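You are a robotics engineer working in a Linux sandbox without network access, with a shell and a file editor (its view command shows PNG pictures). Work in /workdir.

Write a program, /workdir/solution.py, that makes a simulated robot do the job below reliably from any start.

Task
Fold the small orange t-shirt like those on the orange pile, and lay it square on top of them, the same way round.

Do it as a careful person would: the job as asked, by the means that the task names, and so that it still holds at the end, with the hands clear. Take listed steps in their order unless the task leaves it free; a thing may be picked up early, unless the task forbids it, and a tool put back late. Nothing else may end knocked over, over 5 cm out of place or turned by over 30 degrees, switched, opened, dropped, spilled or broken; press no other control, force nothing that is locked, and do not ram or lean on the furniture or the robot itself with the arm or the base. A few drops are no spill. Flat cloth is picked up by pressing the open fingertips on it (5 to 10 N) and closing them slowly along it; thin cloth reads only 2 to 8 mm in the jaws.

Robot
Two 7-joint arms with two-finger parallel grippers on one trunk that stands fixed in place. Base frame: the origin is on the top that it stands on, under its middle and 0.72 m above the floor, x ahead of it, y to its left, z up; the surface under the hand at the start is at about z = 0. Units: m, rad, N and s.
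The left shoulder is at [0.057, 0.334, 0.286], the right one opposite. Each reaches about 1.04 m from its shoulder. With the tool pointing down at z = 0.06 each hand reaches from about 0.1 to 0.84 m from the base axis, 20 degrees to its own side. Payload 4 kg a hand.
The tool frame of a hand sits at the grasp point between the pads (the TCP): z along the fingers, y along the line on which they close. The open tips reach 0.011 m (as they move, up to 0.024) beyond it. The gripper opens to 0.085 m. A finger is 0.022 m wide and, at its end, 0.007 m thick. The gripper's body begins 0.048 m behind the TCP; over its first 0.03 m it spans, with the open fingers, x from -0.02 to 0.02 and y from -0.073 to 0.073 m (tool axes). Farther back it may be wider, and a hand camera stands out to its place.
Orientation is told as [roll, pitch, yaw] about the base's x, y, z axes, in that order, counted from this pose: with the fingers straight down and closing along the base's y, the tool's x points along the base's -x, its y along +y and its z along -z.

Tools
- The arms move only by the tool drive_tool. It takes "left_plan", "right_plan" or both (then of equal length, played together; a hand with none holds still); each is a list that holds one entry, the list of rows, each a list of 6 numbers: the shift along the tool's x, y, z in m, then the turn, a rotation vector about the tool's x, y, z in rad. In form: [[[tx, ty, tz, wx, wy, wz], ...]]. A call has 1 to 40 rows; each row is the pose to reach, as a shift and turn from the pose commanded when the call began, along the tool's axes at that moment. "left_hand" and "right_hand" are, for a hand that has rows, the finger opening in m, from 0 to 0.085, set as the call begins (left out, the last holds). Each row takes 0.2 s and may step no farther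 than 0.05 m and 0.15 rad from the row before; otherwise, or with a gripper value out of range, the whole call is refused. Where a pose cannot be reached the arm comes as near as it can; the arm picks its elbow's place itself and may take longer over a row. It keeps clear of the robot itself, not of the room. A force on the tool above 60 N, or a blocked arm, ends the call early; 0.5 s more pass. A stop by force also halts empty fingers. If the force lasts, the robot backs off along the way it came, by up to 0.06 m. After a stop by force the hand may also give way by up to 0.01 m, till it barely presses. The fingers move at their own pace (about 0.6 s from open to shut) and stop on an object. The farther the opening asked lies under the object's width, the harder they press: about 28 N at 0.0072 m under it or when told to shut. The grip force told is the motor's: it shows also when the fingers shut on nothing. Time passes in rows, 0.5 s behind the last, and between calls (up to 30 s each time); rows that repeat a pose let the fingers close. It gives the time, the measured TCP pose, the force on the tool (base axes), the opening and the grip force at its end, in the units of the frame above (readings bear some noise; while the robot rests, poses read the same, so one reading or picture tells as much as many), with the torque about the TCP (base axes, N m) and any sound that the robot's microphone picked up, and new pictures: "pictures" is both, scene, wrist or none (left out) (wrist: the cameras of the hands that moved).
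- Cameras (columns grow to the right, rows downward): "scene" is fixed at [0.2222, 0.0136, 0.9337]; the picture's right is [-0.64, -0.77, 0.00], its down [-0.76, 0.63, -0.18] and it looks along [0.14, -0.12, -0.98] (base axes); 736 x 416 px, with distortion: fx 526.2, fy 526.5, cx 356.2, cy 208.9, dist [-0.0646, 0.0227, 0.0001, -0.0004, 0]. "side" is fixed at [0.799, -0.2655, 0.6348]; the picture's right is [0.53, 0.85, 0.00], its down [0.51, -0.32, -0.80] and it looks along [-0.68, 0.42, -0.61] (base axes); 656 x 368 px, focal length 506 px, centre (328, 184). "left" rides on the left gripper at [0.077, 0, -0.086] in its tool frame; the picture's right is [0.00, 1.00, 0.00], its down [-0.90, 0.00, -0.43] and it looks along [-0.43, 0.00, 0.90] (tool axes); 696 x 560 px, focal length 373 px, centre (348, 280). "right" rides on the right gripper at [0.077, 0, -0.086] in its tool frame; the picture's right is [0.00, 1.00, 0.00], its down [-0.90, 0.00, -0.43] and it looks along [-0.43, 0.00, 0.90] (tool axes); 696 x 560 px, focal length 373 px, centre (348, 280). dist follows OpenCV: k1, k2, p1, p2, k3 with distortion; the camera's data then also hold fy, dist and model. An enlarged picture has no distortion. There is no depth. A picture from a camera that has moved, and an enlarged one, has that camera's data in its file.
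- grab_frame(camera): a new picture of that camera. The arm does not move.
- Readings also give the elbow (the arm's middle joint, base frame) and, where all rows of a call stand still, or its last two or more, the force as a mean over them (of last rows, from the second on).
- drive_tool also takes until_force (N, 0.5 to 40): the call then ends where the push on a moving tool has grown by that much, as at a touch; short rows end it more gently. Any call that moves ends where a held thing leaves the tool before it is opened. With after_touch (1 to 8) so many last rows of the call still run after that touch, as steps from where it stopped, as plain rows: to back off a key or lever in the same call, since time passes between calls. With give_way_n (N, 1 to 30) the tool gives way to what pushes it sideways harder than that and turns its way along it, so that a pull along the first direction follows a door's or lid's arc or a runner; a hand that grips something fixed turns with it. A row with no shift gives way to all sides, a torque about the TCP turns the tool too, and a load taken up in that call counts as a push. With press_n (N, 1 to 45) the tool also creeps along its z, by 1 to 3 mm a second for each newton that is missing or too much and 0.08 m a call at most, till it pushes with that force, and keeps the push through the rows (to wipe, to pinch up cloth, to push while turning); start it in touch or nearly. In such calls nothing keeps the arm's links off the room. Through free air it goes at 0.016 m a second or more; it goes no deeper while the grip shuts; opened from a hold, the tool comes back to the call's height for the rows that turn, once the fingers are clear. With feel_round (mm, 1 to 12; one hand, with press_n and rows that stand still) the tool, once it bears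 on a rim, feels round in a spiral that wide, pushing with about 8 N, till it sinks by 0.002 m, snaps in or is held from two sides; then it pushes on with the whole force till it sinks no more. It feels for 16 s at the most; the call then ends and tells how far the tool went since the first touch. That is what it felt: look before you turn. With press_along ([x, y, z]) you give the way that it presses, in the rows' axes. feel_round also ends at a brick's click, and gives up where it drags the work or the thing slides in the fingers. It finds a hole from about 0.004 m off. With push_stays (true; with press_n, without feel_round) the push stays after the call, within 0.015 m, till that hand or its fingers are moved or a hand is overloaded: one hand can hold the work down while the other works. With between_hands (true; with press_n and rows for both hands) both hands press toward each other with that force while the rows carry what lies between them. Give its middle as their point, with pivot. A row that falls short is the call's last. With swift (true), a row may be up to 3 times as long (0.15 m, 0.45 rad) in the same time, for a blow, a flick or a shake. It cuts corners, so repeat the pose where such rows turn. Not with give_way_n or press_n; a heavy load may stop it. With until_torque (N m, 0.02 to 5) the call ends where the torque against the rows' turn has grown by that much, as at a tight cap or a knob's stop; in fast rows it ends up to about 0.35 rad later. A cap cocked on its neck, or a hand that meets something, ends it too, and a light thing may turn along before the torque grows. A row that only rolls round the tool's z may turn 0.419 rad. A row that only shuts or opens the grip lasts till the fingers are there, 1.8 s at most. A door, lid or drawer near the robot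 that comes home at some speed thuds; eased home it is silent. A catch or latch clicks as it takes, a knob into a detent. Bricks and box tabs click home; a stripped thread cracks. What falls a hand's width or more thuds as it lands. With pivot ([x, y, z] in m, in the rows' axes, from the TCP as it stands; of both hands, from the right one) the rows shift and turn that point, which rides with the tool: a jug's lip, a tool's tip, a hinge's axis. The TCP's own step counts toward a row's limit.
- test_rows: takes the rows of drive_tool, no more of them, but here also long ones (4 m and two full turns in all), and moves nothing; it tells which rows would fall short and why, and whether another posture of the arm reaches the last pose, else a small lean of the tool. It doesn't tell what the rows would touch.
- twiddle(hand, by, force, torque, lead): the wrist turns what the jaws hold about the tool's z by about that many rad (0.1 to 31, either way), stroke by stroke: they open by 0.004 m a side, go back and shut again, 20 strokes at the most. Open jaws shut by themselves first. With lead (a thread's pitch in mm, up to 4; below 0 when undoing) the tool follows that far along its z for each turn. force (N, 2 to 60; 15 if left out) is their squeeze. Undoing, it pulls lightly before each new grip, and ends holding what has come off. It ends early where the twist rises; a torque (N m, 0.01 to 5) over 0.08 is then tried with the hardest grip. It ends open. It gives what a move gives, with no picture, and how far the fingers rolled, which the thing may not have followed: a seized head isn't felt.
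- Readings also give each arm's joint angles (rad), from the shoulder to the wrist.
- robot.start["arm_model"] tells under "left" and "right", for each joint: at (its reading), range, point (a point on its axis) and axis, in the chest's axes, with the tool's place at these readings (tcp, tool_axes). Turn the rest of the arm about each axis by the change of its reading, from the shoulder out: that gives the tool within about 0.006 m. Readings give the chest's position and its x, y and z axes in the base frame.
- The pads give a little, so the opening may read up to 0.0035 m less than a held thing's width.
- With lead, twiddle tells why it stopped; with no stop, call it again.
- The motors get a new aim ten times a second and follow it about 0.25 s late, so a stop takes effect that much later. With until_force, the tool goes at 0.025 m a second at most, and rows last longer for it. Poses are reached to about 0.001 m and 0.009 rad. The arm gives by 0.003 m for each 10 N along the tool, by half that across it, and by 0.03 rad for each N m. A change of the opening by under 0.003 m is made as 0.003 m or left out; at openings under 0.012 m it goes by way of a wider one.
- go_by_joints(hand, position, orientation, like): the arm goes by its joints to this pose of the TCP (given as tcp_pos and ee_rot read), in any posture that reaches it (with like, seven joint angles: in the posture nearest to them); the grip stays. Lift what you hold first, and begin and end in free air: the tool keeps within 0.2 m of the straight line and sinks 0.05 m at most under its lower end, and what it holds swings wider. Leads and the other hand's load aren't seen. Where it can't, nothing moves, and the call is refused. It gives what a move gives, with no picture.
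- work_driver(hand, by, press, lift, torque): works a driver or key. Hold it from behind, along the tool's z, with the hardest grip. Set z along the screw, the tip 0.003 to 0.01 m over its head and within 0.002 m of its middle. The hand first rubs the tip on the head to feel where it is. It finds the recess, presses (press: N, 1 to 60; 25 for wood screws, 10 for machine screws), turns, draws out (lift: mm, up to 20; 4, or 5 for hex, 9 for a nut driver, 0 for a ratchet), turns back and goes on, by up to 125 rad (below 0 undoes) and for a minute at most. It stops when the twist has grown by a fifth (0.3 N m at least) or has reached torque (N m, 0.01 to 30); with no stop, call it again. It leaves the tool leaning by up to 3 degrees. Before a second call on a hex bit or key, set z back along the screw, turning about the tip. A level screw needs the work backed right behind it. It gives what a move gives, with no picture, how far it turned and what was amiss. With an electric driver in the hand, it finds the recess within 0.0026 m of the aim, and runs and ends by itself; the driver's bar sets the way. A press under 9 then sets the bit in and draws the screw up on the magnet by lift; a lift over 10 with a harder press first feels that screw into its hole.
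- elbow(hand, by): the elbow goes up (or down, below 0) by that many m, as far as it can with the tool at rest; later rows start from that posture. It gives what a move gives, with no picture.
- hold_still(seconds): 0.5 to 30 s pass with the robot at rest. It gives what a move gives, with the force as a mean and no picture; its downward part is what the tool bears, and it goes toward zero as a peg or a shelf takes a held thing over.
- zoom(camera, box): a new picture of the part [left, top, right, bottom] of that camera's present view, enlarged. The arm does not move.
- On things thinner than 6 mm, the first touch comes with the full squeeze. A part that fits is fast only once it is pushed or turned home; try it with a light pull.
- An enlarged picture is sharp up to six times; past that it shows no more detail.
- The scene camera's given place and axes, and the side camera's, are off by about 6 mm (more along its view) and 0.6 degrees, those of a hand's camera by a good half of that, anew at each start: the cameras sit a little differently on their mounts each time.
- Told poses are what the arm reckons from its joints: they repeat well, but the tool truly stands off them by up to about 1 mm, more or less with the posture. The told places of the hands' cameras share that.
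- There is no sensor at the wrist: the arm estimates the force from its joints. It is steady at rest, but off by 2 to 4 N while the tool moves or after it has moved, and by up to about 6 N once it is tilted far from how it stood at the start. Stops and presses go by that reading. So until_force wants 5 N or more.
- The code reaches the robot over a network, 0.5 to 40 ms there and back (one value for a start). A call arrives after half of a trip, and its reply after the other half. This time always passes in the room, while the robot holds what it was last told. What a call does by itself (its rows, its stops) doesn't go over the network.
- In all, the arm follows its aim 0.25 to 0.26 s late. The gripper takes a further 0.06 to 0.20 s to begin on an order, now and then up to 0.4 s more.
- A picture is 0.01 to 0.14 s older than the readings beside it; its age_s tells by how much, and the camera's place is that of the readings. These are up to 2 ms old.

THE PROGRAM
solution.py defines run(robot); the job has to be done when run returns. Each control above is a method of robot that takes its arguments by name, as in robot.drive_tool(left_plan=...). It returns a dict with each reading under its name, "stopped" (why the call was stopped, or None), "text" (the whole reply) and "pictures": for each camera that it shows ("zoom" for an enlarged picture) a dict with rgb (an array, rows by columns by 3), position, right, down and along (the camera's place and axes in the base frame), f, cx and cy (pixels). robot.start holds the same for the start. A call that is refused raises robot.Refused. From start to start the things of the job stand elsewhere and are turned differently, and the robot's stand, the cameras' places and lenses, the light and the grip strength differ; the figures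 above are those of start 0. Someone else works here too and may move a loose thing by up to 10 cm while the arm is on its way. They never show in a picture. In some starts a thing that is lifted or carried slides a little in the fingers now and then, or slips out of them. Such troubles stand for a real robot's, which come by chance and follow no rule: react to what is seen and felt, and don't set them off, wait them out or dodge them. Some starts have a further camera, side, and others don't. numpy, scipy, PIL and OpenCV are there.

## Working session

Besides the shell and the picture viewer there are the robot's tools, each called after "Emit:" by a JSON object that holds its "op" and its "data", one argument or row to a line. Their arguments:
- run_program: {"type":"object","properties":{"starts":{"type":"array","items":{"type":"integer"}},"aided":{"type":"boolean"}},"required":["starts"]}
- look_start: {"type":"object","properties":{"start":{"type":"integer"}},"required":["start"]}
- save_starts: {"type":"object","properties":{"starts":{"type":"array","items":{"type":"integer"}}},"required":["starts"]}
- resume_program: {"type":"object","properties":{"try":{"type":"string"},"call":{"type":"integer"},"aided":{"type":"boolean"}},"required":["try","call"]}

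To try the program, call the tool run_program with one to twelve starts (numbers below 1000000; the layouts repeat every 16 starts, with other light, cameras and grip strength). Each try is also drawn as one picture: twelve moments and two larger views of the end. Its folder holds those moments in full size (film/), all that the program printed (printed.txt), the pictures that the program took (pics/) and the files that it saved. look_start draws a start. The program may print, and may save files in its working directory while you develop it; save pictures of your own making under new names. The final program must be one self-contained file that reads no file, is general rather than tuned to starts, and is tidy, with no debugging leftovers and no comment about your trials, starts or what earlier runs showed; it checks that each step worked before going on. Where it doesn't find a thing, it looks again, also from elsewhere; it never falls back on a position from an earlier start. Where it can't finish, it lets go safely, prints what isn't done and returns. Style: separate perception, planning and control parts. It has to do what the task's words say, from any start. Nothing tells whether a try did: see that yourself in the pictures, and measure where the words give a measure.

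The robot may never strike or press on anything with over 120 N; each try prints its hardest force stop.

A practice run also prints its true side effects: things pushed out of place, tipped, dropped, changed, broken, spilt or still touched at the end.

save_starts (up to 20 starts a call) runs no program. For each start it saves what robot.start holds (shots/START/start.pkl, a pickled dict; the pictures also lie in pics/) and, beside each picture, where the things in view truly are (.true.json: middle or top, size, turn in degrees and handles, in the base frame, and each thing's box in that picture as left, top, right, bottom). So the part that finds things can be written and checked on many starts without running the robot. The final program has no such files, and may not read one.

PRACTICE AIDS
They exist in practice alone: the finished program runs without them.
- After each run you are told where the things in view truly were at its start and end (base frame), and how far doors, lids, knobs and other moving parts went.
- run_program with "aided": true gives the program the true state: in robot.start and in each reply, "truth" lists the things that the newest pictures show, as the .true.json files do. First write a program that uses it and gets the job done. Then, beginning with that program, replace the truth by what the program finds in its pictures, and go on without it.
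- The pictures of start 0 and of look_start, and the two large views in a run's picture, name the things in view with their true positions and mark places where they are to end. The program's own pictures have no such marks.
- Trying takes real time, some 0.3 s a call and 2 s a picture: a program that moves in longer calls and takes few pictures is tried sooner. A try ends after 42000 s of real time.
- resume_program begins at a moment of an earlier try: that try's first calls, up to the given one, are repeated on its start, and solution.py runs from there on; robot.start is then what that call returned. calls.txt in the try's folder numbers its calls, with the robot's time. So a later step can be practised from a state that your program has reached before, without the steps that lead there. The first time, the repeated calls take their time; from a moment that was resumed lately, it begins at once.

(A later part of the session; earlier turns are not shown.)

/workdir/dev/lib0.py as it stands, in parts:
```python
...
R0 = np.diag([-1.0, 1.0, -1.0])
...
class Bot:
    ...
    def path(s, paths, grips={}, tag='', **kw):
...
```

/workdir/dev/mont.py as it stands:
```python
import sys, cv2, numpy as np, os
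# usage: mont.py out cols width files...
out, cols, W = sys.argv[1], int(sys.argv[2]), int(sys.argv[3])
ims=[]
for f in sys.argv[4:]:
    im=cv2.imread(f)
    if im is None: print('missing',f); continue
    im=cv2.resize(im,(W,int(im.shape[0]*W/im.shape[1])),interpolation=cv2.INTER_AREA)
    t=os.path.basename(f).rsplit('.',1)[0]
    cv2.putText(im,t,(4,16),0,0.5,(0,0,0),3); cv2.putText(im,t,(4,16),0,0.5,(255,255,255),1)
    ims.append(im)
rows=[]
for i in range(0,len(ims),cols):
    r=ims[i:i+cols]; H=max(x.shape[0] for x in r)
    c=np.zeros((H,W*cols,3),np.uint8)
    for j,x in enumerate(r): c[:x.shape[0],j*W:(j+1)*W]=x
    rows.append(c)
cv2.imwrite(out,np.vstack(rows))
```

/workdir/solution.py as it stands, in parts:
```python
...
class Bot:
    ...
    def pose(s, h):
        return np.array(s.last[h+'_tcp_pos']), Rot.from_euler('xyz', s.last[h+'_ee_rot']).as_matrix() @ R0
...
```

```bash
cd /workdir; ls runs; cat > dev/rl.py <<'E'
import pickle
def load(d):
    out=[]
    with open(d+'/log.pkl','rb') as f:
        while True:
            try: out.append(pickle.load(f))
            except EOFError: break
    return out
E
python3 - <<'E'
import sys; sys.path.insert(0,'dev')
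from rl import load
import glob
d=sorted(glob.glob('runs/*_start2'))[-1]
L=load(d)
print(L[1][2]['text'],L[1][2]['keys']); print(L[2][2]['text'])
for tag,t,r in L[3:]:
    extra=[l for l in r['text'].split('\n') if not l.split(':')[0] in r or 'allow' in l]
    print(tag,round(t),r['time_s'],r['left_tcp_pos'][1],r['right_tcp_pos'][1],r['left_joint angles'] if tag=='joints' else '',r['right_joint angles'] if tag=='joints' else '',[e for e in extra if 'allow' not in e])
print(r.keys())
E
```

```text
003_start5
004_start0
005_start0
005_start13
005_start7
006_start0
006_start1
006_start2
006_start3
006_start4
left hand would fall short: row 1, 2 (row 1: joint 6, 7 at its end (1 is at the shoulder); short by 0.108 m and 0.0 rad; no clear posture reaches the last pose from here; it does with the tool turned by [0.401, -0.349, 0.0] rad about the base axes) ['stopped', 'text', 'left hand would fall short', 'pictures']
left hand would fall short: row 1 (row 1: the arm would meet the other arm; short by 0.031 m and 0.0 rad; no clear posture reaches the last pose from here; it does with the tool turned by [-0.524, 0.0, 0.0] rad about the base axes)
right hand would fall short: row 1, 2 (row 1: the arm would meet the other arm; short by 0.031 m and 0.0 rad; no clear posture reaches the last pose from here; it does with the tool turned by [0.524, 0.0, 0.0] rad about the base axes)
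joints 7 2.7 0.1999 -0.0097 [2.585, -0.784, 1.735, 2.04, 0.878, 1.133, 1.881] [0.78, 0.34, -0.012, 1.41, 0.003, 1.389, 2.351] []
joints 14 5.7 0.2 -0.2 [2.583, -0.784, 1.735, 2.042, 0.878, 1.131, 1.881] [-0.138, 0.433, -0.667, 1.995, 0.358, 0.833, 2.414] []
close 0.1 0.0 17 6.8 0.0997 -0.0999   []
close 0.085 0.0 19 7.5 0.0857 -0.0854   []
close 0.07 0.0 21 8.2 0.0695 -0.0699   []
close 0.06 0.0 23 8.9 0.0647 -0.0652   []
close 0.05 0.0 25 9.7 0.0624 -0.063   []
close 0.04 0.0 27 10.3 0.0619 -0.0627   []
apart 31 11.8 0.2005 -0.1997   []
joints 44 16.5 0.2004 -0.1997 [0.934, 0.408, 0.764, 2.035, -0.382, 0.841, 1.623] [-0.216, 0.435, -0.723, 2.005, 0.332, 0.812, 2.447] []
joints 54 20.4 0.2003 -0.1995 [0.934, 0.407, 0.764, 2.035, -0.382, 0.841, 1.623] [0.59, 0.344, 0.288, 2.023, -0.133, 0.789, 1.347] []
close 0.1 1.6 58 21.6 0.099 -0.1003   []
close 0.085 1.6 60 22.3 0.0927 -0.0924   []
close 0.07 1.6 62 23.0 0.0842 -0.0842   []
close 0.06 1.6 69 25.8 0.0926 -0.068   []
close 0.05 1.6 73 26.5 0.0703 -0.0711   []
close 0.04 1.6 75 27.3 0.0753 -0.0529   []
apart 79 28.7 0.2007 -0.2026   []
joints 103 37.9 0.2001 -0.2021 [1.264, 0.691, 1.389, 2.044, -0.782, 1.101, -1.075] [-0.579, 0.529, -0.96, 2.028, 0.208, 0.749, 1.134] []
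joints 124 46.2 0.2001 -0.2004 [1.264, 0.689, 1.389, 2.044, -0.782, 1.101, -1.075] [0.946, 0.414, 0.78, 2.032, -0.386, 0.848, -1.518] []
close 0.1 -1.6 128 47.5 0.0991 -0.0993   []
close 0.085 -1.6 130 48.2 0.0854 -0.0848   []
close 0.07 -1.6 132 48.9 0.0706 -0.0708   []
close 0.06 -1.6 134 49.6 0.0598 -0.0589   []
close 0.05 -1.6 143 54.0 0.0521 -0.0531   []
close 0.04 -1.6 146 54.8 0.052 -0.0528   []
apart 151 56.2 0.1983 -0.1985   []
joints 160 60.8 0.1997 -0.1981 [-0.326, 0.539, -0.972, 1.99, 0.569, 0.913, -0.944] [0.956, 0.412, 0.784, 2.03, -0.384, 0.853, -1.525] []
joints 169 64.4 0.1997 -0.1996 [-0.326, 0.539, -0.972, 1.988, 0.569, 0.913, -0.944] [0.19, 0.358, -0.223, 2.007, 0.112, 0.789, -0.483] []
close 0.1 3.1 172 65.6 0.0999 -0.1001   []
close 0.085 3.1 174 66.3 0.0853 -0.0857   []
close 0.07 3.1 177 67.0 0.0704 -0.0692   []
close 0.06 3.1 179 67.7 0.065 -0.0654   []
close 0.05 3.1 184 69.4 0.0622 -0.0631   []
close 0.04 3.1 186 70.0 0.061 -0.0631   []
apart 191 71.5 0.2011 -0.1998   []
dict_keys(['stopped', 'text', 'time_s', 'left_tcp_pos', 'left_ee_rot', 'left_wrist_force', 'left_wrist_torque', 'left_width', 'left_gripper_force', 'left_joint angles', 'left_elbow', 'right_tcp_pos', 'right_ee_rot', 'right_wrist_force', 'right_wrist_torque', 'right_width', 'right_gripper_force', 'right_joint angles', 'right_elbow', "left joints allow a turn about the tool's z of", "right joints allow a turn about the tool's z of", 'chest position', 'chest axes', 'stops so far'])
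```

```bash
cd /workdir; cat > dev/kin.py <<'E'
import numpy as np
from scipy.spatial.transform import Rotation as Rot
class Arm:
    def __init__(s, start, h):
        m=start['arm_model'][h]; c=np.array(start['chest position']); A=np.array(start['chest axes']).T
        s.at=np.array(m['at']); s.lim=np.array(m['range']); s.pt=np.array(m['point'])@A.T+c; s.ax=np.array(m['axis'])@A.T
        s.ax/=np.linalg.norm(s.ax,axis=1)[:,None]
        s.tcp=A@np.array(m['tcp'])+c; s.R=A@np.array(m['tool_axes']).T
        s.K=np.array([np.cross(np.eye(3),a) for a in s.ax]); s.K2=s.K@s.K
    def fk(s,q):
        R=np.eye(3); t=np.zeros(3); P=[];Z=[]
        for i in range(7):
            P.append(R@s.pt[i]+t); Z.append(R@s.ax[i]); d=q[i]-s.at[i]
            Ri=np.eye(3)+np.sin(d)*s.K[i]+(1-np.cos(d))*s.K2[i]
            t=t+R@(s.pt[i]-Ri@s.pt[i]); R=R@Ri
        return R@s.tcp+t,R@s.R,np.array(P),np.array(Z)
    def step(s,q,p,R,n=4):
        for _ in range(n):
            x,Rx,P,Z=s.fk(q); J=np.vstack([np.cross(Z,x-P).T,Z.T])
            e=np.r_[p-x,Rot.from_matrix(R@Rx.T).as_rotvec()]
            q=q+J.T@np.linalg.solve(J@J.T+1e-5*np.eye(6),e)
        return q
E
python3 - <<'E'
import sys; sys.path.insert(0,'dev')
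from rl import load
from kin import *
from lib0 import R0
np.set_printoptions(precision=2,suppress=True,linewidth=200)
for tag,t,r in load('runs/006_start2'):
    if r['stopped']: print(tag,r['stopped'])
for d in ['runs/006_start0','runs/006_start1']:
  L=load(d); st=L[0][2]; A={h:Arm(st,h) for h in('left','right')}
  prev=L[2][2]
  for tag,t,r in L[3:18]:
    for h in A:
        pr=lambda r:(np.array(r[h+'_tcp_pos']),Rot.from_euler('xyz',r[h+'_ee_rot']).as_matrix()@R0)
        p0,Ra=pr(prev); p1,Rb=pr(r); q=np.array(prev[h+'_joint angles']); w=Rot.from_matrix(Ra.T@Rb).as_rotvec(); mx=np.zeros(7)
        for u in np.linspace(0,1,12)[1:]:
            q=A[h].step(q,p0+(p1-p0)*u,Ra@Rot.from_rotvec(w*u).as_matrix()); mx=np.maximum(mx,abs(q))
        qr=np.array(r[h+'_joint angles'])
        print(h[0],'dt %.1f'%(r['time_s']-prev['time_s']),'short %.3f'%np.linalg.norm(p1-tag[1][h][0][0]),'fk %.4f'%np.linalg.norm(A[h].fk(qr)[0]-p1),qr,'minnorm-actual',(q-qr)[:3])
    prev=r
E
```

```text
close 0.04 0.0 stopped in row 1 (left hand): the arm was blocked (hand on the other arm); the commanded pose is now the measured one
close 0.06 1.6 stopped in row 1 (right hand): the force on the tool passed its limit at 65 N (the readings are from after the stop) (hand on the other arm); the commanded pose is now the measured one
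close 0.04 1.6 stopped in row 1 (right hand): the force on the tool passed its limit at 72 N (the readings are from after the stop) (hand on the other arm); the commanded pose is now the measured one
close 0.04 3.1 stopped in row 1 (left hand): the arm was blocked (hand on the other arm); the commanded pose is now the measured one
l dt 2.9 short 0.000 fk 0.0004 [-0.62  0.6  -1.21  1.83  0.74  1.13  2.56] minnorm-actual [-0.  0. -0.]
r dt 2.9 short 0.001 fk 0.0005 [-0.74 -0.32 -0.78  1.99 -0.09  1.28  1.72] minnorm-actual [-0.02 -0.01 -0.01]
l dt 3.2 short 0.002 fk 0.0004 [-1.45  0.38 -2.66  2.22  0.44  1.35  1.54] minnorm-actual [-0.09 -0.01 -0.05]
r dt 3.2 short 0.001 fk 0.0008 [-0.61  0.39 -0.87  1.85  0.42  1.16  2.91] minnorm-actual [ 0.02 -0.01  0.03]
l dt 2.6 short 0.002 fk 0.0007 [-1.47  0.06 -2.47  2.06  0.32  0.99  1.54] minnorm-actual [-0.01 -0.   -0.01]
r dt 2.6 short 0.002 fk 0.0004 [-1.36  0.39 -2.46  1.77  0.37  1.71  2.63] minnorm-actual [ 0.7  -0.87  1.79]
l dt 1.7 short 0.002 fk 0.0002 [-2.26 -0.4  -2.16  1.51 -0.22  1.39  2.45] minnorm-actual [ 0.01 -0.01  0.02]
r dt 1.7 short 0.001 fk 0.0004 [-1.4   0.15 -2.12  1.63  0.24  1.66  2.59] minnorm-actual [-0.03 -0.01 -0.02]
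l dt 1.9 short 0.002 fk 0.0004 [-1.59  0.11 -2.45  1.87  0.16  1.27  1.72] minnorm-actual [0.05 0.   0.04]
r dt 1.9 short 0.001 fk 0.0005 [-1.59 -0.21 -1.96  1.79 -0.07  1.29  3.05] minnorm-actual [ 0. -0.  0.]
l dt 3.3 short 0.001 fk 0.0003 [-0.98  0.47 -1.8   1.75  0.37  1.29  3.03] minnorm-actual [-0.18 -0.4   0.31]
r dt 3.3 short 0.000 fk 0.0006 [-2.01 -0.52 -1.55  1.49 -0.45  1.48  1.87] minnorm-actual [ 0.   -0.01  0.02]
l dt 1.9 short 0.001 fk 0.0002 [-0.24  0.55 -1.08  1.94  0.33  1.01  2.18] minnorm-actual [ 0.01 -0.01  0.02]
r dt 1.9 short 0.001 fk 0.0004 [-1.41 -0.42 -1.11  1.89 -0.59  1.42  1.74] minnorm-actual [ 0. -0.  0.]
l dt 3.3 short 0.000 fk 0.0005 [-0.93  0.89 -1.77  1.83  0.98  1.51  3.06] minnorm-actual [-0.03 -0.31  0.33]
r dt 3.3 short 0.001 fk 0.0003 [-2.72 -0.7  -2.65  0.59 -0.13  2.05  1.33] minnorm-actual [ 0.16 -0.12  0.77]
l dt 2.9 short 0.001 fk 0.0007 [-1.18  0.26 -2.1   1.95  0.14  1.24  1.44] minnorm-actual [-0.01 -0.   -0.01]
r dt 2.9 short 0.001 fk 0.0004 [-2.53 -0.6  -2.55  1.03 -0.13  1.66  2.44] minnorm-actual [-0.15  0.04 -0.32]
l dt 2.4 short 0.002 fk 0.0007 [-0.41  0.82 -1.1   1.08  0.72  1.79  2.3 ] minnorm-actual [ 0.01 -0.02  0.05]
r dt 2.4 short 0.001 fk 0.0003 [-2.18 -0.22 -2.42  1.86 -0.    0.82  2.2 ] minnorm-actual [-0.02  0.   -0.02]
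l dt 1.8 short 0.001 fk 0.0004 [-1.38  0.61 -1.86  2.01  0.5   1.19  2.44] minnorm-actual [-0.02 -0.03  0.02]
r dt 1.8 short 0.001 fk 0.0005 [-2.57 -0.64 -2.54  1.39 -0.39  1.39  2.5 ] minnorm-actual [-0.03  0.01 -0.05]
l dt 2.2 short 0.062 fk 0.0004 [-1.03  0.19 -1.42  1.69  0.3   1.28  1.8 ] minnorm-actual [ 0.   -0.01  0.01]
r dt 2.2 short 0.061 fk 0.0007 [-2.78 -0.23 -3.05  1.69 -0.1   1.13  3.06] minnorm-actual [ 0.29 -0.03  0.37]
l dt 3.3 short 0.001 fk 0.0001 [-0.06  0.7  -0.87  1.    0.44  1.82  0.85] minnorm-actual [0. 0. 0.]
r dt 3.3 short 0.000 fk 0.0006 [-2.65 -0.7  -2.32  1.48 -0.35  1.28  1.74] minnorm-actual [-0.14  0.07 -0.27]
l dt 2.7 short 0.001 fk 0.0006 [-0.85  0.23 -1.22  1.68  0.26  1.54  1.63] minnorm-actual [-0.01  0.01 -0.02]
r dt 2.7 short 0.002 fk 0.0003 [-2.17  0.01 -2.43  2.5  -0.32  0.58  2.17] minnorm-actual [-0.07  0.   -0.07]
l dt 3.2 short 0.002 fk 0.0005 [ 0.23  0.77 -0.93  0.67  0.83  2.04  1.88] minnorm-actual [-0.01  0.01 -0.07]
r dt 3.2 short 0.012 fk 0.0009 [-2.81 -0.66 -3.06  0.95 -0.01  1.72  3.06] minnorm-actual [ 0.19 -0.04  0.43]
l dt 1.6 short 0.001 fk 0.0006 [-0.03  0.23 -0.64  1.34  0.12  1.77  2.94] minnorm-actual [ 0. -0.  0.]
r dt 1.6 short 0.000 fk 0.0002 [-0.76  0.33 -1.48  1.74  0.26  1.23  1.84] minnorm-actual [-0.    0.   -0.01]
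l dt 2.5 short 0.001 fk 0.0005 [-0.17 -0.09 -0.48  1.91 -0.    1.29  2.03] minnorm-actual [-0.01  0.   -0.01]
r dt 2.5 short 0.001 fk 0.0012 [-0.7   0.79 -1.43  1.42  0.7   1.3   2.68] minnorm-actual [ 0.  0. -0.]
l dt 2.0 short 0.001 fk 0.0007 [-0.42  0.59 -0.59  1.59  0.17  1.19  3.03] minnorm-actual [ 0.09 -0.03  0.15]
r dt 2.0 short 0.001 fk 0.0006 [-0.49  0.81 -1.35  1.78  0.7   1.28  2.51] minnorm-actual [-0. -0.  0.]
l dt 2.6 short 0.001 fk 0.0004 [ 0.06  0.46 -0.76  1.29  0.53  1.35  2.69] minnorm-actual [ 0.07 -0.03  0.13]
r dt 2.6 short 0.001 fk 0.0005 [-0.4   0.33 -1.44  1.48  0.34  1.74  2.12] minnorm-actual [-0. -0. -0.]
l dt 3.5 short 0.001 fk 0.0002 [ 0.5   0.19 -0.62  2.24  0.35  0.93  0.65] minnorm-actual [-0.  0. -0.]
r dt 3.5 short 0.001 fk 0.0006 [-0.82  0.7  -1.17  1.62  0.56  1.15  2.15] minnorm-actual [-0.    0.   -0.01]
l dt 3.1 short 0.001 fk 0.0007 [ 0.82 -0.32  0.29  1.94  0.05  1.22  3.  ] minnorm-actual [-0.34  0.03 -0.21]
r dt 3.1 short 0.001 fk 0.0007 [-0.13  0.27 -1.21  1.36  0.32  1.76  1.36] minnorm-actual [-0.    0.   -0.01]
l dt 2.1 short 0.001 fk 0.0003 [ 0.81  0.36  0.3   1.6  -0.13  1.38  2.93] minnorm-actual [0.01 0.   0.01]
r dt 2.1 short 0.001 fk 0.0006 [ 0.47  0.36 -0.69  2.18  0.56  0.84  0.42] minnorm-actual [-0.14  0.06 -0.2 ]
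l dt 3.9 short 0.000 fk 0.0002 [-1.56  0.32 -1.9   1.87  0.21  1.41  2.93] minnorm-actual [ 2.13 -0.44  2.4 ]
r dt 3.9 short 0.001 fk 0.0007 [-0.16  0.67 -0.66  1.22  0.14  1.45  1.11] minnorm-actual [-0.  0. -0.]
l dt 4.0 short 0.001 fk 0.0003 [-1.91  0.33 -2.81  2.13  0.24  1.27  1.48] minnorm-actual [-0.12 -0.01 -0.08]
r dt 4.0 short 0.002 fk 0.0002 [-0.39  0.44 -1.58  1.9   0.34  1.38  2.59] minnorm-actual [-0.   -0.03  0.03]
l dt 2.5 short 0.001 fk 0.0007 [-1.43  0.43 -2.31  2.36  0.44  0.99  2.48] minnorm-actual [-0.11 -0.04 -0.05]
r dt 2.5 short 0.001 fk 0.0003 [-1.73  0.63 -2.38  1.91  0.26  1.72  1.87] minnorm-actual [-0.01 -0.01 -0.  ]
l dt 4.7 short 0.002 fk 0.0002 [-0.4   0.54 -0.75  1.26  0.24  1.42  1.15] minnorm-actual [ 0.03 -0.02  0.07]
r dt 4.7 short 0.002 fk 0.0009 [-0.91  0.52 -1.36  1.34  0.33  1.7   1.67] minnorm-actual [ 0.01 -0.01  0.02]
l dt 2.2 short 0.001 fk 0.0006 [-0.79 -0.13 -0.81  1.62  0.02  1.57  2.13] minnorm-actual [-0.05 -0.01 -0.04]
r dt 2.2 short 0.001 fk 0.0003 [-1.25  0.21 -2.14  2.29  0.28  1.12  1.54] minnorm-actual [-0.03 -0.01 -0.02]
l dt 2.1 short 0.000 fk 0.0006 [-0.78 -0.37 -0.84  2.01 -0.35  1.31  1.75] minnorm-actual [-0.02 -0.01 -0.01]
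r dt 2.1 short 0.001 fk 0.0007 [-0.98  0.41 -2.56  1.94  0.47  1.5   1.91] minnorm-actual [0. 0. 0.]
l dt 3.7 short 0.001 fk 0.0003 [ 0.22 -0.15 -0.32  2.01  0.03  1.03  3.07] minnorm-actual [-0.48 -0.04 -0.38]
r dt 3.7 short 0.001 fk 0.0005 [-0.84  0.51 -1.53  1.35  0.51  1.59  1.72] minnorm-actual [-0.   -0.01  0.02]
l dt 3.6 short 0.001 fk 0.0005 [ 0.35  0.75 -0.09  1.09  0.13  1.5   1.27] minnorm-actual [-0.01  0.   -0.02]
r dt 3.6 short 0.002 fk 0.0005 [-0.61  1.26 -2.15  1.44  1.37  2.05  3.06] minnorm-actual [-0.14 -0.28  0.41]
```

```bash
cd /workdir
cat > dev/p_head.py <<'E'
import itertools

import cv2
import numpy as np
from scipy import ndimage
from scipy.spatial.transform import Rotation

HANDS = ("left", "right")
OTHER = {"left": "right", "right": "left"}
UP = np.array([0.0, 0.0, 1.0])
TOOL_DOWN = np.diag([-1.0, 1.0, -1.0])
TIP = 0.024          # how far the shut fingertips reach beyond the TCP


# --------------------------------------------------------------------------- geometry

def unit(v):
    v = np.asarray(v, float)
    return v / max(np.linalg.norm(v), 1e-9)


def heading(angle):
    return np.array([np.cos(angle), np.sin(angle)])


def angle_of(v):
    return float(np.arctan2(v[1], v[0]))


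def left_of(v):
    return np.array([-v[1], v[0]])


def wrap(angle):
    return (angle + np.pi) % (2 * np.pi) - np.pi


def at_height(xy, z):
    return np.array([xy[0], xy[1], z], float)


class Way:
    """A pose of the fingertips. At yaw 0 the fingers close along y and the camera stands out to -x;
    `lean` is the level direction toward which the fingers point, with the angle as its length.
    `step` is the longest row on the way to this pose."""

    def __init__(self, xy, z, yaw, lean=(0.0, 0.0), step=0.045):
        self.tip, self.yaw = at_height(xy, z), float(yaw)
        self.lean, self.step = np.asarray(lean, float), step

    @classmethod
    def of_tool(cls, tcp, axes):
        fingers = axes[:, 2]
        lean = unit(fingers[:2]) * np.arccos(np.clip(-fingers[2], -1, 1))
        upright = Rotation.from_rotvec([lean[1], -lean[0], 0]).as_matrix().T @ axes
        tip = tcp + TIP * fingers
        return cls(tip, tip[2], angle_of(-upright[:2, 0]), lean)

    def but(self, xy=None, z=None, yaw=None, lean=None, step=0.045):
        return Way(self.tip if xy is None else xy, self.tip[2] if z is None else z,
                   self.yaw if yaw is None else yaw, self.lean if lean is None else lean, step)

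    def toward(self, other, share):
        tip = self.tip + share * (other.tip - self.tip)
        return Way(tip, tip[2], self.yaw + share * (other.yaw - self.yaw),
                   self.lean + share * (other.lean - self.lean))

    def rows_to(self, other):
        lean = np.linalg.norm(other.lean - self.lean)
        shift = np.linalg.norm(other.tip - self.tip) + TIP * lean
        turn = np.hypot(other.yaw - self.yaw, lean) + 0.3 * min(lean, abs(other.yaw - self.yaw))
        return max(1, int(np.ceil(max(shift / other.step, turn / 0.14))))


def tool_poses(ways):
    """TCP positions and tool axes of a list of poses."""
    lean = np.array([[w.lean[1], -w.lean[0], 0.0] for w in ways])
    spin = np.array([[0.0, 0.0, w.yaw] for w in ways])
    axes = (Rotation.from_rotvec(lean) * Rotation.from_rotvec(spin)).as_matrix() @ TOOL_DOWN
    return np.array([w.tip for w in ways]) - TIP * axes[:, :, 2], axes


def in_rows(routes):
    """Cuts routes of equal length, each beginning with its starting pose, into rows played together."""
    rows = {hand: [] for hand in routes}
    for k in range(1, len(next(iter(routes.values())))):
        count = max(route[k - 1].rows_to(route[k]) for route in routes.values())
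        for hand, route in routes.items():
            rows[hand] += [route[k - 1].toward(route[k], (i + 1) / count) for i in range(count)]
    return rows


def fingertip_drop(opening):
    """How much less far the fingertips reach at this opening than when shut."""
    swing = (opening / 2 - 0.0053) / 0.057
    return 0.057 * (1 - np.sqrt(1 - swing ** 2))

E
cat > dev/p_kin.py <<'E'

# --------------------------------------------------------------------------- planning: the arms

class Arm:
    """Kinematics of one arm, for many postures at once."""

    def __init__(self, start, hand):
        model = start["arm_model"][hand]
        chest, axes = np.array(start["chest position"]), np.array(start["chest axes"])
        self.zero, self.limits = np.array(model["at"]), np.array(model["range"])
        self.points = np.array(model["point"]) @ axes + chest
        self.axes = np.array([unit(a) for a in np.array(model["axis"]) @ axes])
        self.tcp = np.array(model["tcp"]) @ axes + chest
        self.tool = (np.array(model["tool_axes"]) @ axes).T
        self.cross = np.array([np.cross(np.eye(3), a) for a in self.axes])
        self.shoulder = self.points[1]
        self.side = np.sign(self.shoulder[1])

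    def forward(self, q):
        """TCP, tool axes, joint points and joint axes."""
        turn, shift = np.broadcast_to(np.eye(3), (len(q), 3, 3)), np.zeros((len(q), 3))
        points, axes = [], []
        for i in range(7):
            point = turn @ self.points[i] + shift
            points.append(point)
            axes.append(turn @ self.axes[i])
            d = (q[:, i] - self.zero[i])[:, None, None]
            turn = turn @ (np.eye(3) + np.sin(d) * self.cross[i] + (1 - np.cos(d)) * (self.cross[i] @ self.cross[i]))
            shift = point - turn @ self.points[i]
        return turn @ self.tcp + shift, turn @ self.tool, np.stack(points, 1), np.stack(axes, 1)

    def solve(self, q, tcp, tool, rounds):
        """Least joint steps toward a pose, within the limits; gives the postures and their misses."""
        low, high = self.limits[:, 0] + 0.02, self.limits[:, 1] - 0.02
        for k in range(rounds + 1):
            place, now, points, axes = self.forward(q)
            error = np.hstack([tcp - place, Rotation.from_matrix(tool @ now.transpose(0, 2, 1)).as_rotvec()])
            miss = np.linalg.norm(error[:, :3], axis=1) + 0.2 * np.linalg.norm(error[:, 3:], axis=1)
            if k == rounds:
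                return q, miss
            jacobian = np.concatenate([np.cross(axes, place[:, None] - points), axes], 2)
            for _ in range(2):
                square = jacobian.transpose(0, 2, 1) @ jacobian + 1e-4 * np.eye(6)
                step = (jacobian @ np.linalg.solve(square, error[..., None]))[..., 0]
                stuck = ((q <= low) & (step < 0)) | ((q >= high) & (step > 0))
                if not stuck.any():
                    break
                jacobian = jacobian * ~stuck[..., None]
            step /= np.maximum(1, np.abs(step).max(1, keepdims=True) / 0.6)
            q = np.clip(q + step, low, high)

    def postures(self, way):
        """Different elbow-up postures that reach a pose."""
        tcp, tool = tool_poses([way])
        bearing = -self.side * angle_of(tcp[0] - self.shoulder)
        seeds = np.array([[bearing + 1.2 * swing, 0.5, swing, 1.7, -0.4 * swing, 1.1, roll]
                          for swing in (-1.7, -1.2, -0.8, -0.4, 0.0, 0.5, 1.0) for roll in (-2.2, 0.0, 2.2)])
        seeds[:, 0] = wrap(seeds[:, 0])
        q, miss = self.solve(np.clip(seeds, *self.limits.T), tcp, tool, 16)
        q = q[miss < 0.002]
        return q[np.unique(np.round(q / 0.3), axis=0, return_index=True)[1]]

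    def follow(self, q, rows):
        """Postures along the rows (posture, row, joint) and a cost that grows near the limits."""
        track, worst = [], np.zeros(len(q))
        for tcp, tool in zip(*tool_poses(rows)):
            new, miss = self.solve(q, tcp, tool, 3)
            worst = np.maximum(worst, miss + 0.02 * np.maximum(0, np.abs(new - q).max(1) - 0.45))
            track.append(new)
            q = new
        track = np.stack(track, 1)
        room = np.minimum(track - self.limits[:, 0], self.limits[:, 1] - track).min(1)
        return track, 4 * (np.maximum(0, 0.3 - room) ** 2).sum(1) / 0.3 + 1000 * np.maximum(0, worst - 0.002)

    def body(self, q):
        """Balls that cover the arm and its hand: centres (..., ball, 3) and radii."""
        tcp, tool, points, _ = self.forward(q.reshape(-1, 7))
        shoulder, elbow, wrist = points[:, 1], points[:, 3], points[:, 5]
        balls = [(shoulder + s * (elbow - shoulder), 0.055) for s in (0.3, 0.55, 0.8, 1.0)]
        balls += [(elbow + s * (wrist - elbow), 0.052) for s in (0.25, 0.5, 0.75, 1.0)]
        balls += [(tcp + tool @ np.array(offset), radius) for offset, radius in (
            ((0, 0, -0.24), 0.05), ((0, 0, -0.17), 0.05), ((0, 0, -0.11), 0.048), ((0, 0.035, -0.06), 0.032),
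            ((0, -0.035, -0.06), 0.032), ((0, 0, 0), 0.025), ((0.077, 0, -0.095), 0.035),
            ((0.06, 0.025, -0.16), 0.035), ((0.06, -0.025, -0.16), 0.035))]
        centres = np.stack([b[0] for b in balls], 1)
        return centres.reshape(q.shape[:-1] + centres.shape[1:]), np.array([b[1] for b in balls])

E
cat > dev/p_ctl0.py <<'E'

class Bot:
    def __init__(self, robot):
        import time
        self.robot, self.last, self.t0 = robot, robot.start, time.time()
        self.arms = {h: Arm(robot.start if 'arm_model' in robot.start else START, h) for h in HANDS}
        self.at = {h: self.measured(h) for h in HANDS}
        self.note('start')

    def note(self, tag):
        import pickle, time
        with open('log.pkl', 'ab') as f:
            pickle.dump((tag, time.time() - self.t0, {k: v for k, v in self.last.items() if k != 'pictures'}), f)
        if self.last.get('pictures'):
            self.k = getattr(self, 'k', 0) + 1
            with open(f'shot_{self.k:02d}_{tag}.pkl', 'wb') as f:
                pickle.dump({'pictures': self.last['pictures'], 'truth': self.last.get('truth')}, f)

    def measured(self, hand):
        axes = Rotation.from_euler("xyz", self.last[hand + "_ee_rot"]).as_matrix() @ TOOL_DOWN
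        return Way.of_tool(np.array(self.last[hand + "_tcp_pos"]), axes)

    def joints(self, hand):
        return np.array(self.last[hand + "_joint angles"])

    def drive(self, routes, grips=None, tag='', pictures=None, **kw):
        rows = in_rows({h: [self.at[h]] + list(r) for h, r in routes.items()})
        count = len(next(iter(rows.values())))
        for first in range(0, count, 40):
            call = dict(kw)
            for hand in rows:
                tcp, axes = tool_poses([self.at[hand]] + rows[hand][first:first + 40])
                turns = Rotation.from_matrix(axes[0].T @ axes[1:]).as_rotvec()
                call[hand + "_plan"] = [np.hstack([(tcp[1:] - tcp[0]) @ axes[0], turns]).tolist()]
                if grips and hand in grips and first == 0:
                    call[hand + "_hand"] = grips[hand]
            if pictures and first + 40 >= count:
                call['pictures'] = pictures
            self.last = self.robot.drive_tool(**call)
            self.note(tag)
            ok = not self.last['stopped']
            for hand in rows:
                goal, now = rows[hand][first:first + 40][-1], self.measured(hand)
                now.yaw = goal.yaw + wrap(now.yaw - goal.yaw)
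                good = np.linalg.norm(goal.tip - now.tip) < 0.015 and abs(now.yaw - goal.yaw) < 0.06
                self.at[hand] = goal if good and not self.last['stopped'] else now
                ok &= good
            if not ok:
                print('short', tag, self.last['stopped'])
                return False
        return True

    def prepare(self, hand, options, grip=None):
        """Brings the hand to the first pose of the best of these routes."""
        arm, best = self.arms[hand], None
        for route in options:
            rows = [route[0]] + in_rows({hand: route})[hand]
            q = arm.postures(route[0])
            if not len(q):
                continue
            track, cost = arm.follow(q, rows)
            elbow = arm.forward(q)[2][:, 3]
            cost = cost + 0.1 * np.abs(q - self.joints(hand)).max(1) + 3 * np.abs(q[:, 2] + 0.6) * 0.1 + 10 * np.maximum(0, 0.5 - elbow[:, 2])
            i = np.argmin(cost)
            if best is None or cost[i] < best[0]:
                best = cost[i], route, q[i]
        cost, route, q = best
        tcp, axes = tool_poses(route[:1])
        self.last = self.robot.go_by_joints(hand=hand, position=tcp[0].tolist(), like=q.tolist(),
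                                            orientation=Rotation.from_matrix(axes[0] @ TOOL_DOWN).as_euler('xyz').tolist())
        self.last['cost'] = cost
        self.note('joints')
        if cost > 3: print('cost', hand, cost)
        self.at[hand] = route[0]
        return route

    def pinch(self, spots, w=0.04, dz=0.001):
        self.drive({h: [self.at[h].but(xy=p, z=0.05), self.at[h].but(xy=p, z=0.02), self.at[h].but(xy=p, z=dz - fingertip_drop(w), step=0.012)] for h, p in spots.items()}, {h: w for h in spots}, 'down')
        self.drive({h: [self.at[h].but(z=dz)] * 2 for h in spots}, {h: 0.0 for h in spots}, 'shut', pictures='wrist')

    def release(self, hands, w=0.035):
        self.drive({h: [self.at[h], self.at[h], self.at[h].but(z=0.13)] for h in hands}, {h: w for h in hands}, 'release')

    def look(self, hand, xy, z=0.42, tag='look'):
        away = unit(np.array(xy) - self.arms[hand].shoulder[:2])
        yaw = 0.0
        w = Way(np.array(xy) + 0.05 * heading(yaw), z, yaw, -0.15 * heading(yaw))
        self.prepare(hand, [[w, w]])
        self.drive({hand: [w]}, {hand: 0.085}, tag, pictures='both')

    def shirt(self):
        return [t for t in self.last['truth'] if 'small' in t['name']][0]
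E
cat > dev/e4.py <<'E'
VAR = {(353,-44):0,(333,-18):1,(347,-33):2,(343,-12):3,(374,43):4,(359,-73):5,(315,42):6,(411,-30):7,(299,28):8,(286,16):9,(302,50):10,(356,48):11}
def run(robot):
    b=Bot(robot); T=b.shirt()
    var=min(VAR.items(),key=lambda kv:np.hypot(kv[0][0]-T['centre'][0]*1000,kv[0][1]-T['centre'][1]*1000))[1]
    c=np.array(T['own_corners'])[:,:2]
    a=wrap(angle_of(c[3]-c[2])-np.arctan2(0.173,-0.083))
    g=c[3]+np.array([heading(a),left_of(heading(a))]).T@np.array([-0.018,0.003])
    spin=[0,np.pi/2,np.pi,-np.pi/2][var%4]
    second=[2,0,1][var//4]
    print('var',var,'spin',spin,'second',second)
    b.drive({'right':[b.at['right'].but(xy=[0.3,-0.36],z=0.3)]})
    X=0.30; lean=np.array([0.25,-0.5])
    def route(y):
        y1=y-a+spin
        return [Way(g,0.12,y),Way(g,0,y),Way([X,-0.03],0.3,(y+y1)/2,lean*.6),Way([X,-0.14],0.5,y1,lean),Way([X,-0.14],0.5,y1,lean),
                Way([X,-0.14],0.44,y1,lean),Way([X,0.04],0.2,y1,lean*.4),Way([X,0.22],0.03,y1)]
    r=b.prepare('left',[route(a+np.pi/2),route(a-np.pi/2)])
    b.pinch({'left':g})
    b.drive({'left':r[2:5]},tag='hang',pictures='wrist')
    b.drive({'left':r[5:]},tag='lay')
    b.release(['left'])
    b.drive({'left':[b.at['left'].but(xy=[0.3,0.4],z=0.25)]})
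    b.look('right',[0.3,0.0],0.33)
    # second hold
    c=np.array(b.shirt()['own_corners'])[:,:2]; m=np.array(b.shirt()['centre'][:2])
    A=c[3]+0.012*unit(m-c[3]); B=c[second]+0.012*unit(m-c[second])
    span={2:0.40,0:0.25,1:0.40}[second]; drop={2:0.36,0:0.44,1:0.3}[second]
    yaw0=angle_of(A-B)
    def route2(p,s,y):
        y1=y-yaw0+np.pi/2; Y=s*span/2-0.02; ln=np.array([0.3,0])
        return [Way(p,0.12,y),Way(p,0,y),Way([0.27,Y*.9],0.25,y1,ln*.5),Way([0.17,Y],drop+0.03,y1,ln),Way([0.17,Y],drop+0.03,y1,ln),
                Way([0.17,Y],drop-0.02,y1,ln),Way([0.33,Y],drop/2.4,y1,ln*.4),Way([0.52,Y],0.02,y1)]
    b.drive({'right':[b.at['right'].but(xy=[0.3,-0.36],z=0.3)]})
    rl=b.prepare('left',[route2(A,1,yaw0+np.pi)])
    rr=b.prepare('right',[route2(B,-1,yaw0)])
    b.pinch({'left':A,'right':B})
    b.drive({'left':rl[2:5],'right':rr[2:5]},tag='hang2',pictures='wrist')
    b.last={**b.last,**robot.grab_frame(camera='side')}; b.note('side')
    b.drive({'left':rl[5:],'right':rr[5:]},tag='lay2')
    b.release(HANDS)
    b.drive({'left':[b.at['left'].but(xy=[0.3,0.4],z=0.25)],'right':[b.at['right'].but(xy=[0.35,-0.3],z=0.25)]})
    b.look('right',[0.33,-0.02],0.33)
E
cat > dev/fake.py <<'E'
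"""kinematic dry run of solution.py: no cloth"""
import sys, pickle, json, numpy as np, os, time, runpy
from scipy.spatial.transform import Rotation
class Refused(Exception): pass
class Fake:
    Refused=Refused
    def __init__(s,n,M):
        s.M=M; s.start=pickle.load(open(f'/workdir/shots/{n}/start.pkl','rb'))
        T={}
        for c in s.start['pictures']:
            for t in json.load(open(f'/workdir/shots/{n}/pics/000_{c}.true.json'))['things']: T[(t['name'],tuple(t['centre']))]=t
        s.start['truth']=list(T.values())
        s.arms={h:M['Arm'](s.start,h) for h in('left','right')}; s.q={h:np.array([s.start[h+'_joint angles']]) for h in s.arms}
        s.cmd={h:tuple(x[0] for x in s.arms[h].forward(s.q[h])[:2]) for h in s.arms}; s.t=0; s.w={h:0.085 for h in s.arms}
    def reply(s):
        r={k:v for k,v in s.start.items() if k not in('pictures',)}; r['time_s']=s.t
        for h,a in s.arms.items():
            p,R=a.forward(s.q[h])[:2]; r[h+'_tcp_pos']=p[0].tolist(); r[h+'_ee_rot']=Rotation.from_matrix(R[0]@np.diag([-1.,1,-1])).as_euler('xyz').tolist(); r[h+'_joint angles']=s.q[h][0].tolist(); r[h+'_width']=max(s.w[h],0.004)
        return r
    def gap(s):
        (a,ra),(b,rb)=[s.arms[h].body(s.q[h]) for h in s.arms]
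        return (np.linalg.norm(a[0][:,None]-b[0][None],axis=2)-ra[:,None]-rb[None]).min()
    def drive_tool(s,**k):
        P={h:np.array(k[h+'_plan'][0]) for h in s.arms if h+'_plan' in k}; c0=dict(s.cmd)
        for h in P:
            s.w[h]=k.get(h+'_hand',s.w[h])
            X=np.vstack([np.zeros(6),P[h]]); Rr=Rotation.from_rotvec(X[:,3:])
            assert len(P[h])<=40 and np.linalg.norm(np.diff(X[:,:3],axis=0),axis=1).max()<=0.05 and (Rr[:-1].inv()*Rr[1:]).magnitude().max()<=0.15,'row too long'
        for i in range(len(next(iter(P.values())))):
            bad=False
            for h in P:
                p=c0[h][0]+c0[h][1]@P[h][i,:3]; R=c0[h][1]@Rotation.from_rotvec(P[h][i,3:]).as_matrix()
                s.q[h],m=s.arms[h].solve(s.q[h],p,R,6); s.cmd[h]=(p,R)
                if m[0]>0.005: print('FAKE short',h,i,p.round(2),s.q[h].round(2)); bad=True; s.cmd[h]=tuple(x[0] for x in s.arms[h].forward(s.q[h])[:2])
            if s.gap()<0: print('FAKE collide',round(s.gap(),3),[s.cmd[h][0].round(2) for h in s.arms])
            s.t+=0.2
            if bad: break
        s.t+=0.5; return s.reply()
    def go_by_joints(s,hand,position,orientation,like=None):
        R=Rotation.from_euler('xyz',orientation).as_matrix()@np.diag([-1.,1,-1]); s.cmd[hand]=(np.array(position),R)
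        s.q[hand]=s.arms[hand].solve(np.array([like]),np.array(position),R,6)[0]; s.t+=4
        if s.gap()<0: print('FAKE collide j',round(s.gap(),3))
        return s.reply()
    def grab_frame(s,camera): return s.reply()
    def hold_still(s,seconds): return s.reply()
if __name__=='__main__':
    os.makedirs('/tmp/fake',exist_ok=True); os.chdir('/tmp/fake')
    M=runpy.run_path('/workdir/solution.py')
    for n in map(int,sys.argv[1:]):
        f=Fake(n,M); t=time.time(); print('--',n); M['run'](f); print('sim',round(f.t),'cpu',round(time.time()-t,1))
E
cat dev/p_head.py dev/p_kin.py dev/p_ctl0.py dev/e4.py > solution.py; python3 dev/fake.py 0 7 13 3 4 10 12 1 9 6 14 11 2>&1 | grep -v collide | cut -c1-150
```

```text
-- 0
var 0 spin 0 second 2
sim 50 cpu 0.6
-- 7
var 1 spin 1.5707963267948966 second 2
sim 50 cpu 0.6
-- 13
var 2 spin 3.141592653589793 second 2
sim 52 cpu 0.7
-- 3
var 3 spin -1.5707963267948966 second 2
sim 51 cpu 0.6
-- 4
var 4 spin 0 second 0
sim 51 cpu 0.6
-- 10
var 5 spin 1.5707963267948966 second 0
sim 51 cpu 0.6
-- 12
var 6 spin 3.141592653589793 second 0
sim 53 cpu 0.7
-- 1
var 7 spin -1.5707963267948966 second 0
sim 51 cpu 0.6
-- 9
var 8 spin 0 second 1
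sim 50 cpu 0.6
-- 6
var 9 spin 1.5707963267948966 second 1
sim 50 cpu 0.6
-- 14
var 10 spin 3.141592653589793 second 1
sim 51 cpu 0.6
-- 11
var 11 spin -1.5707963267948966 second 1
sim 50 cpu 0.5
```

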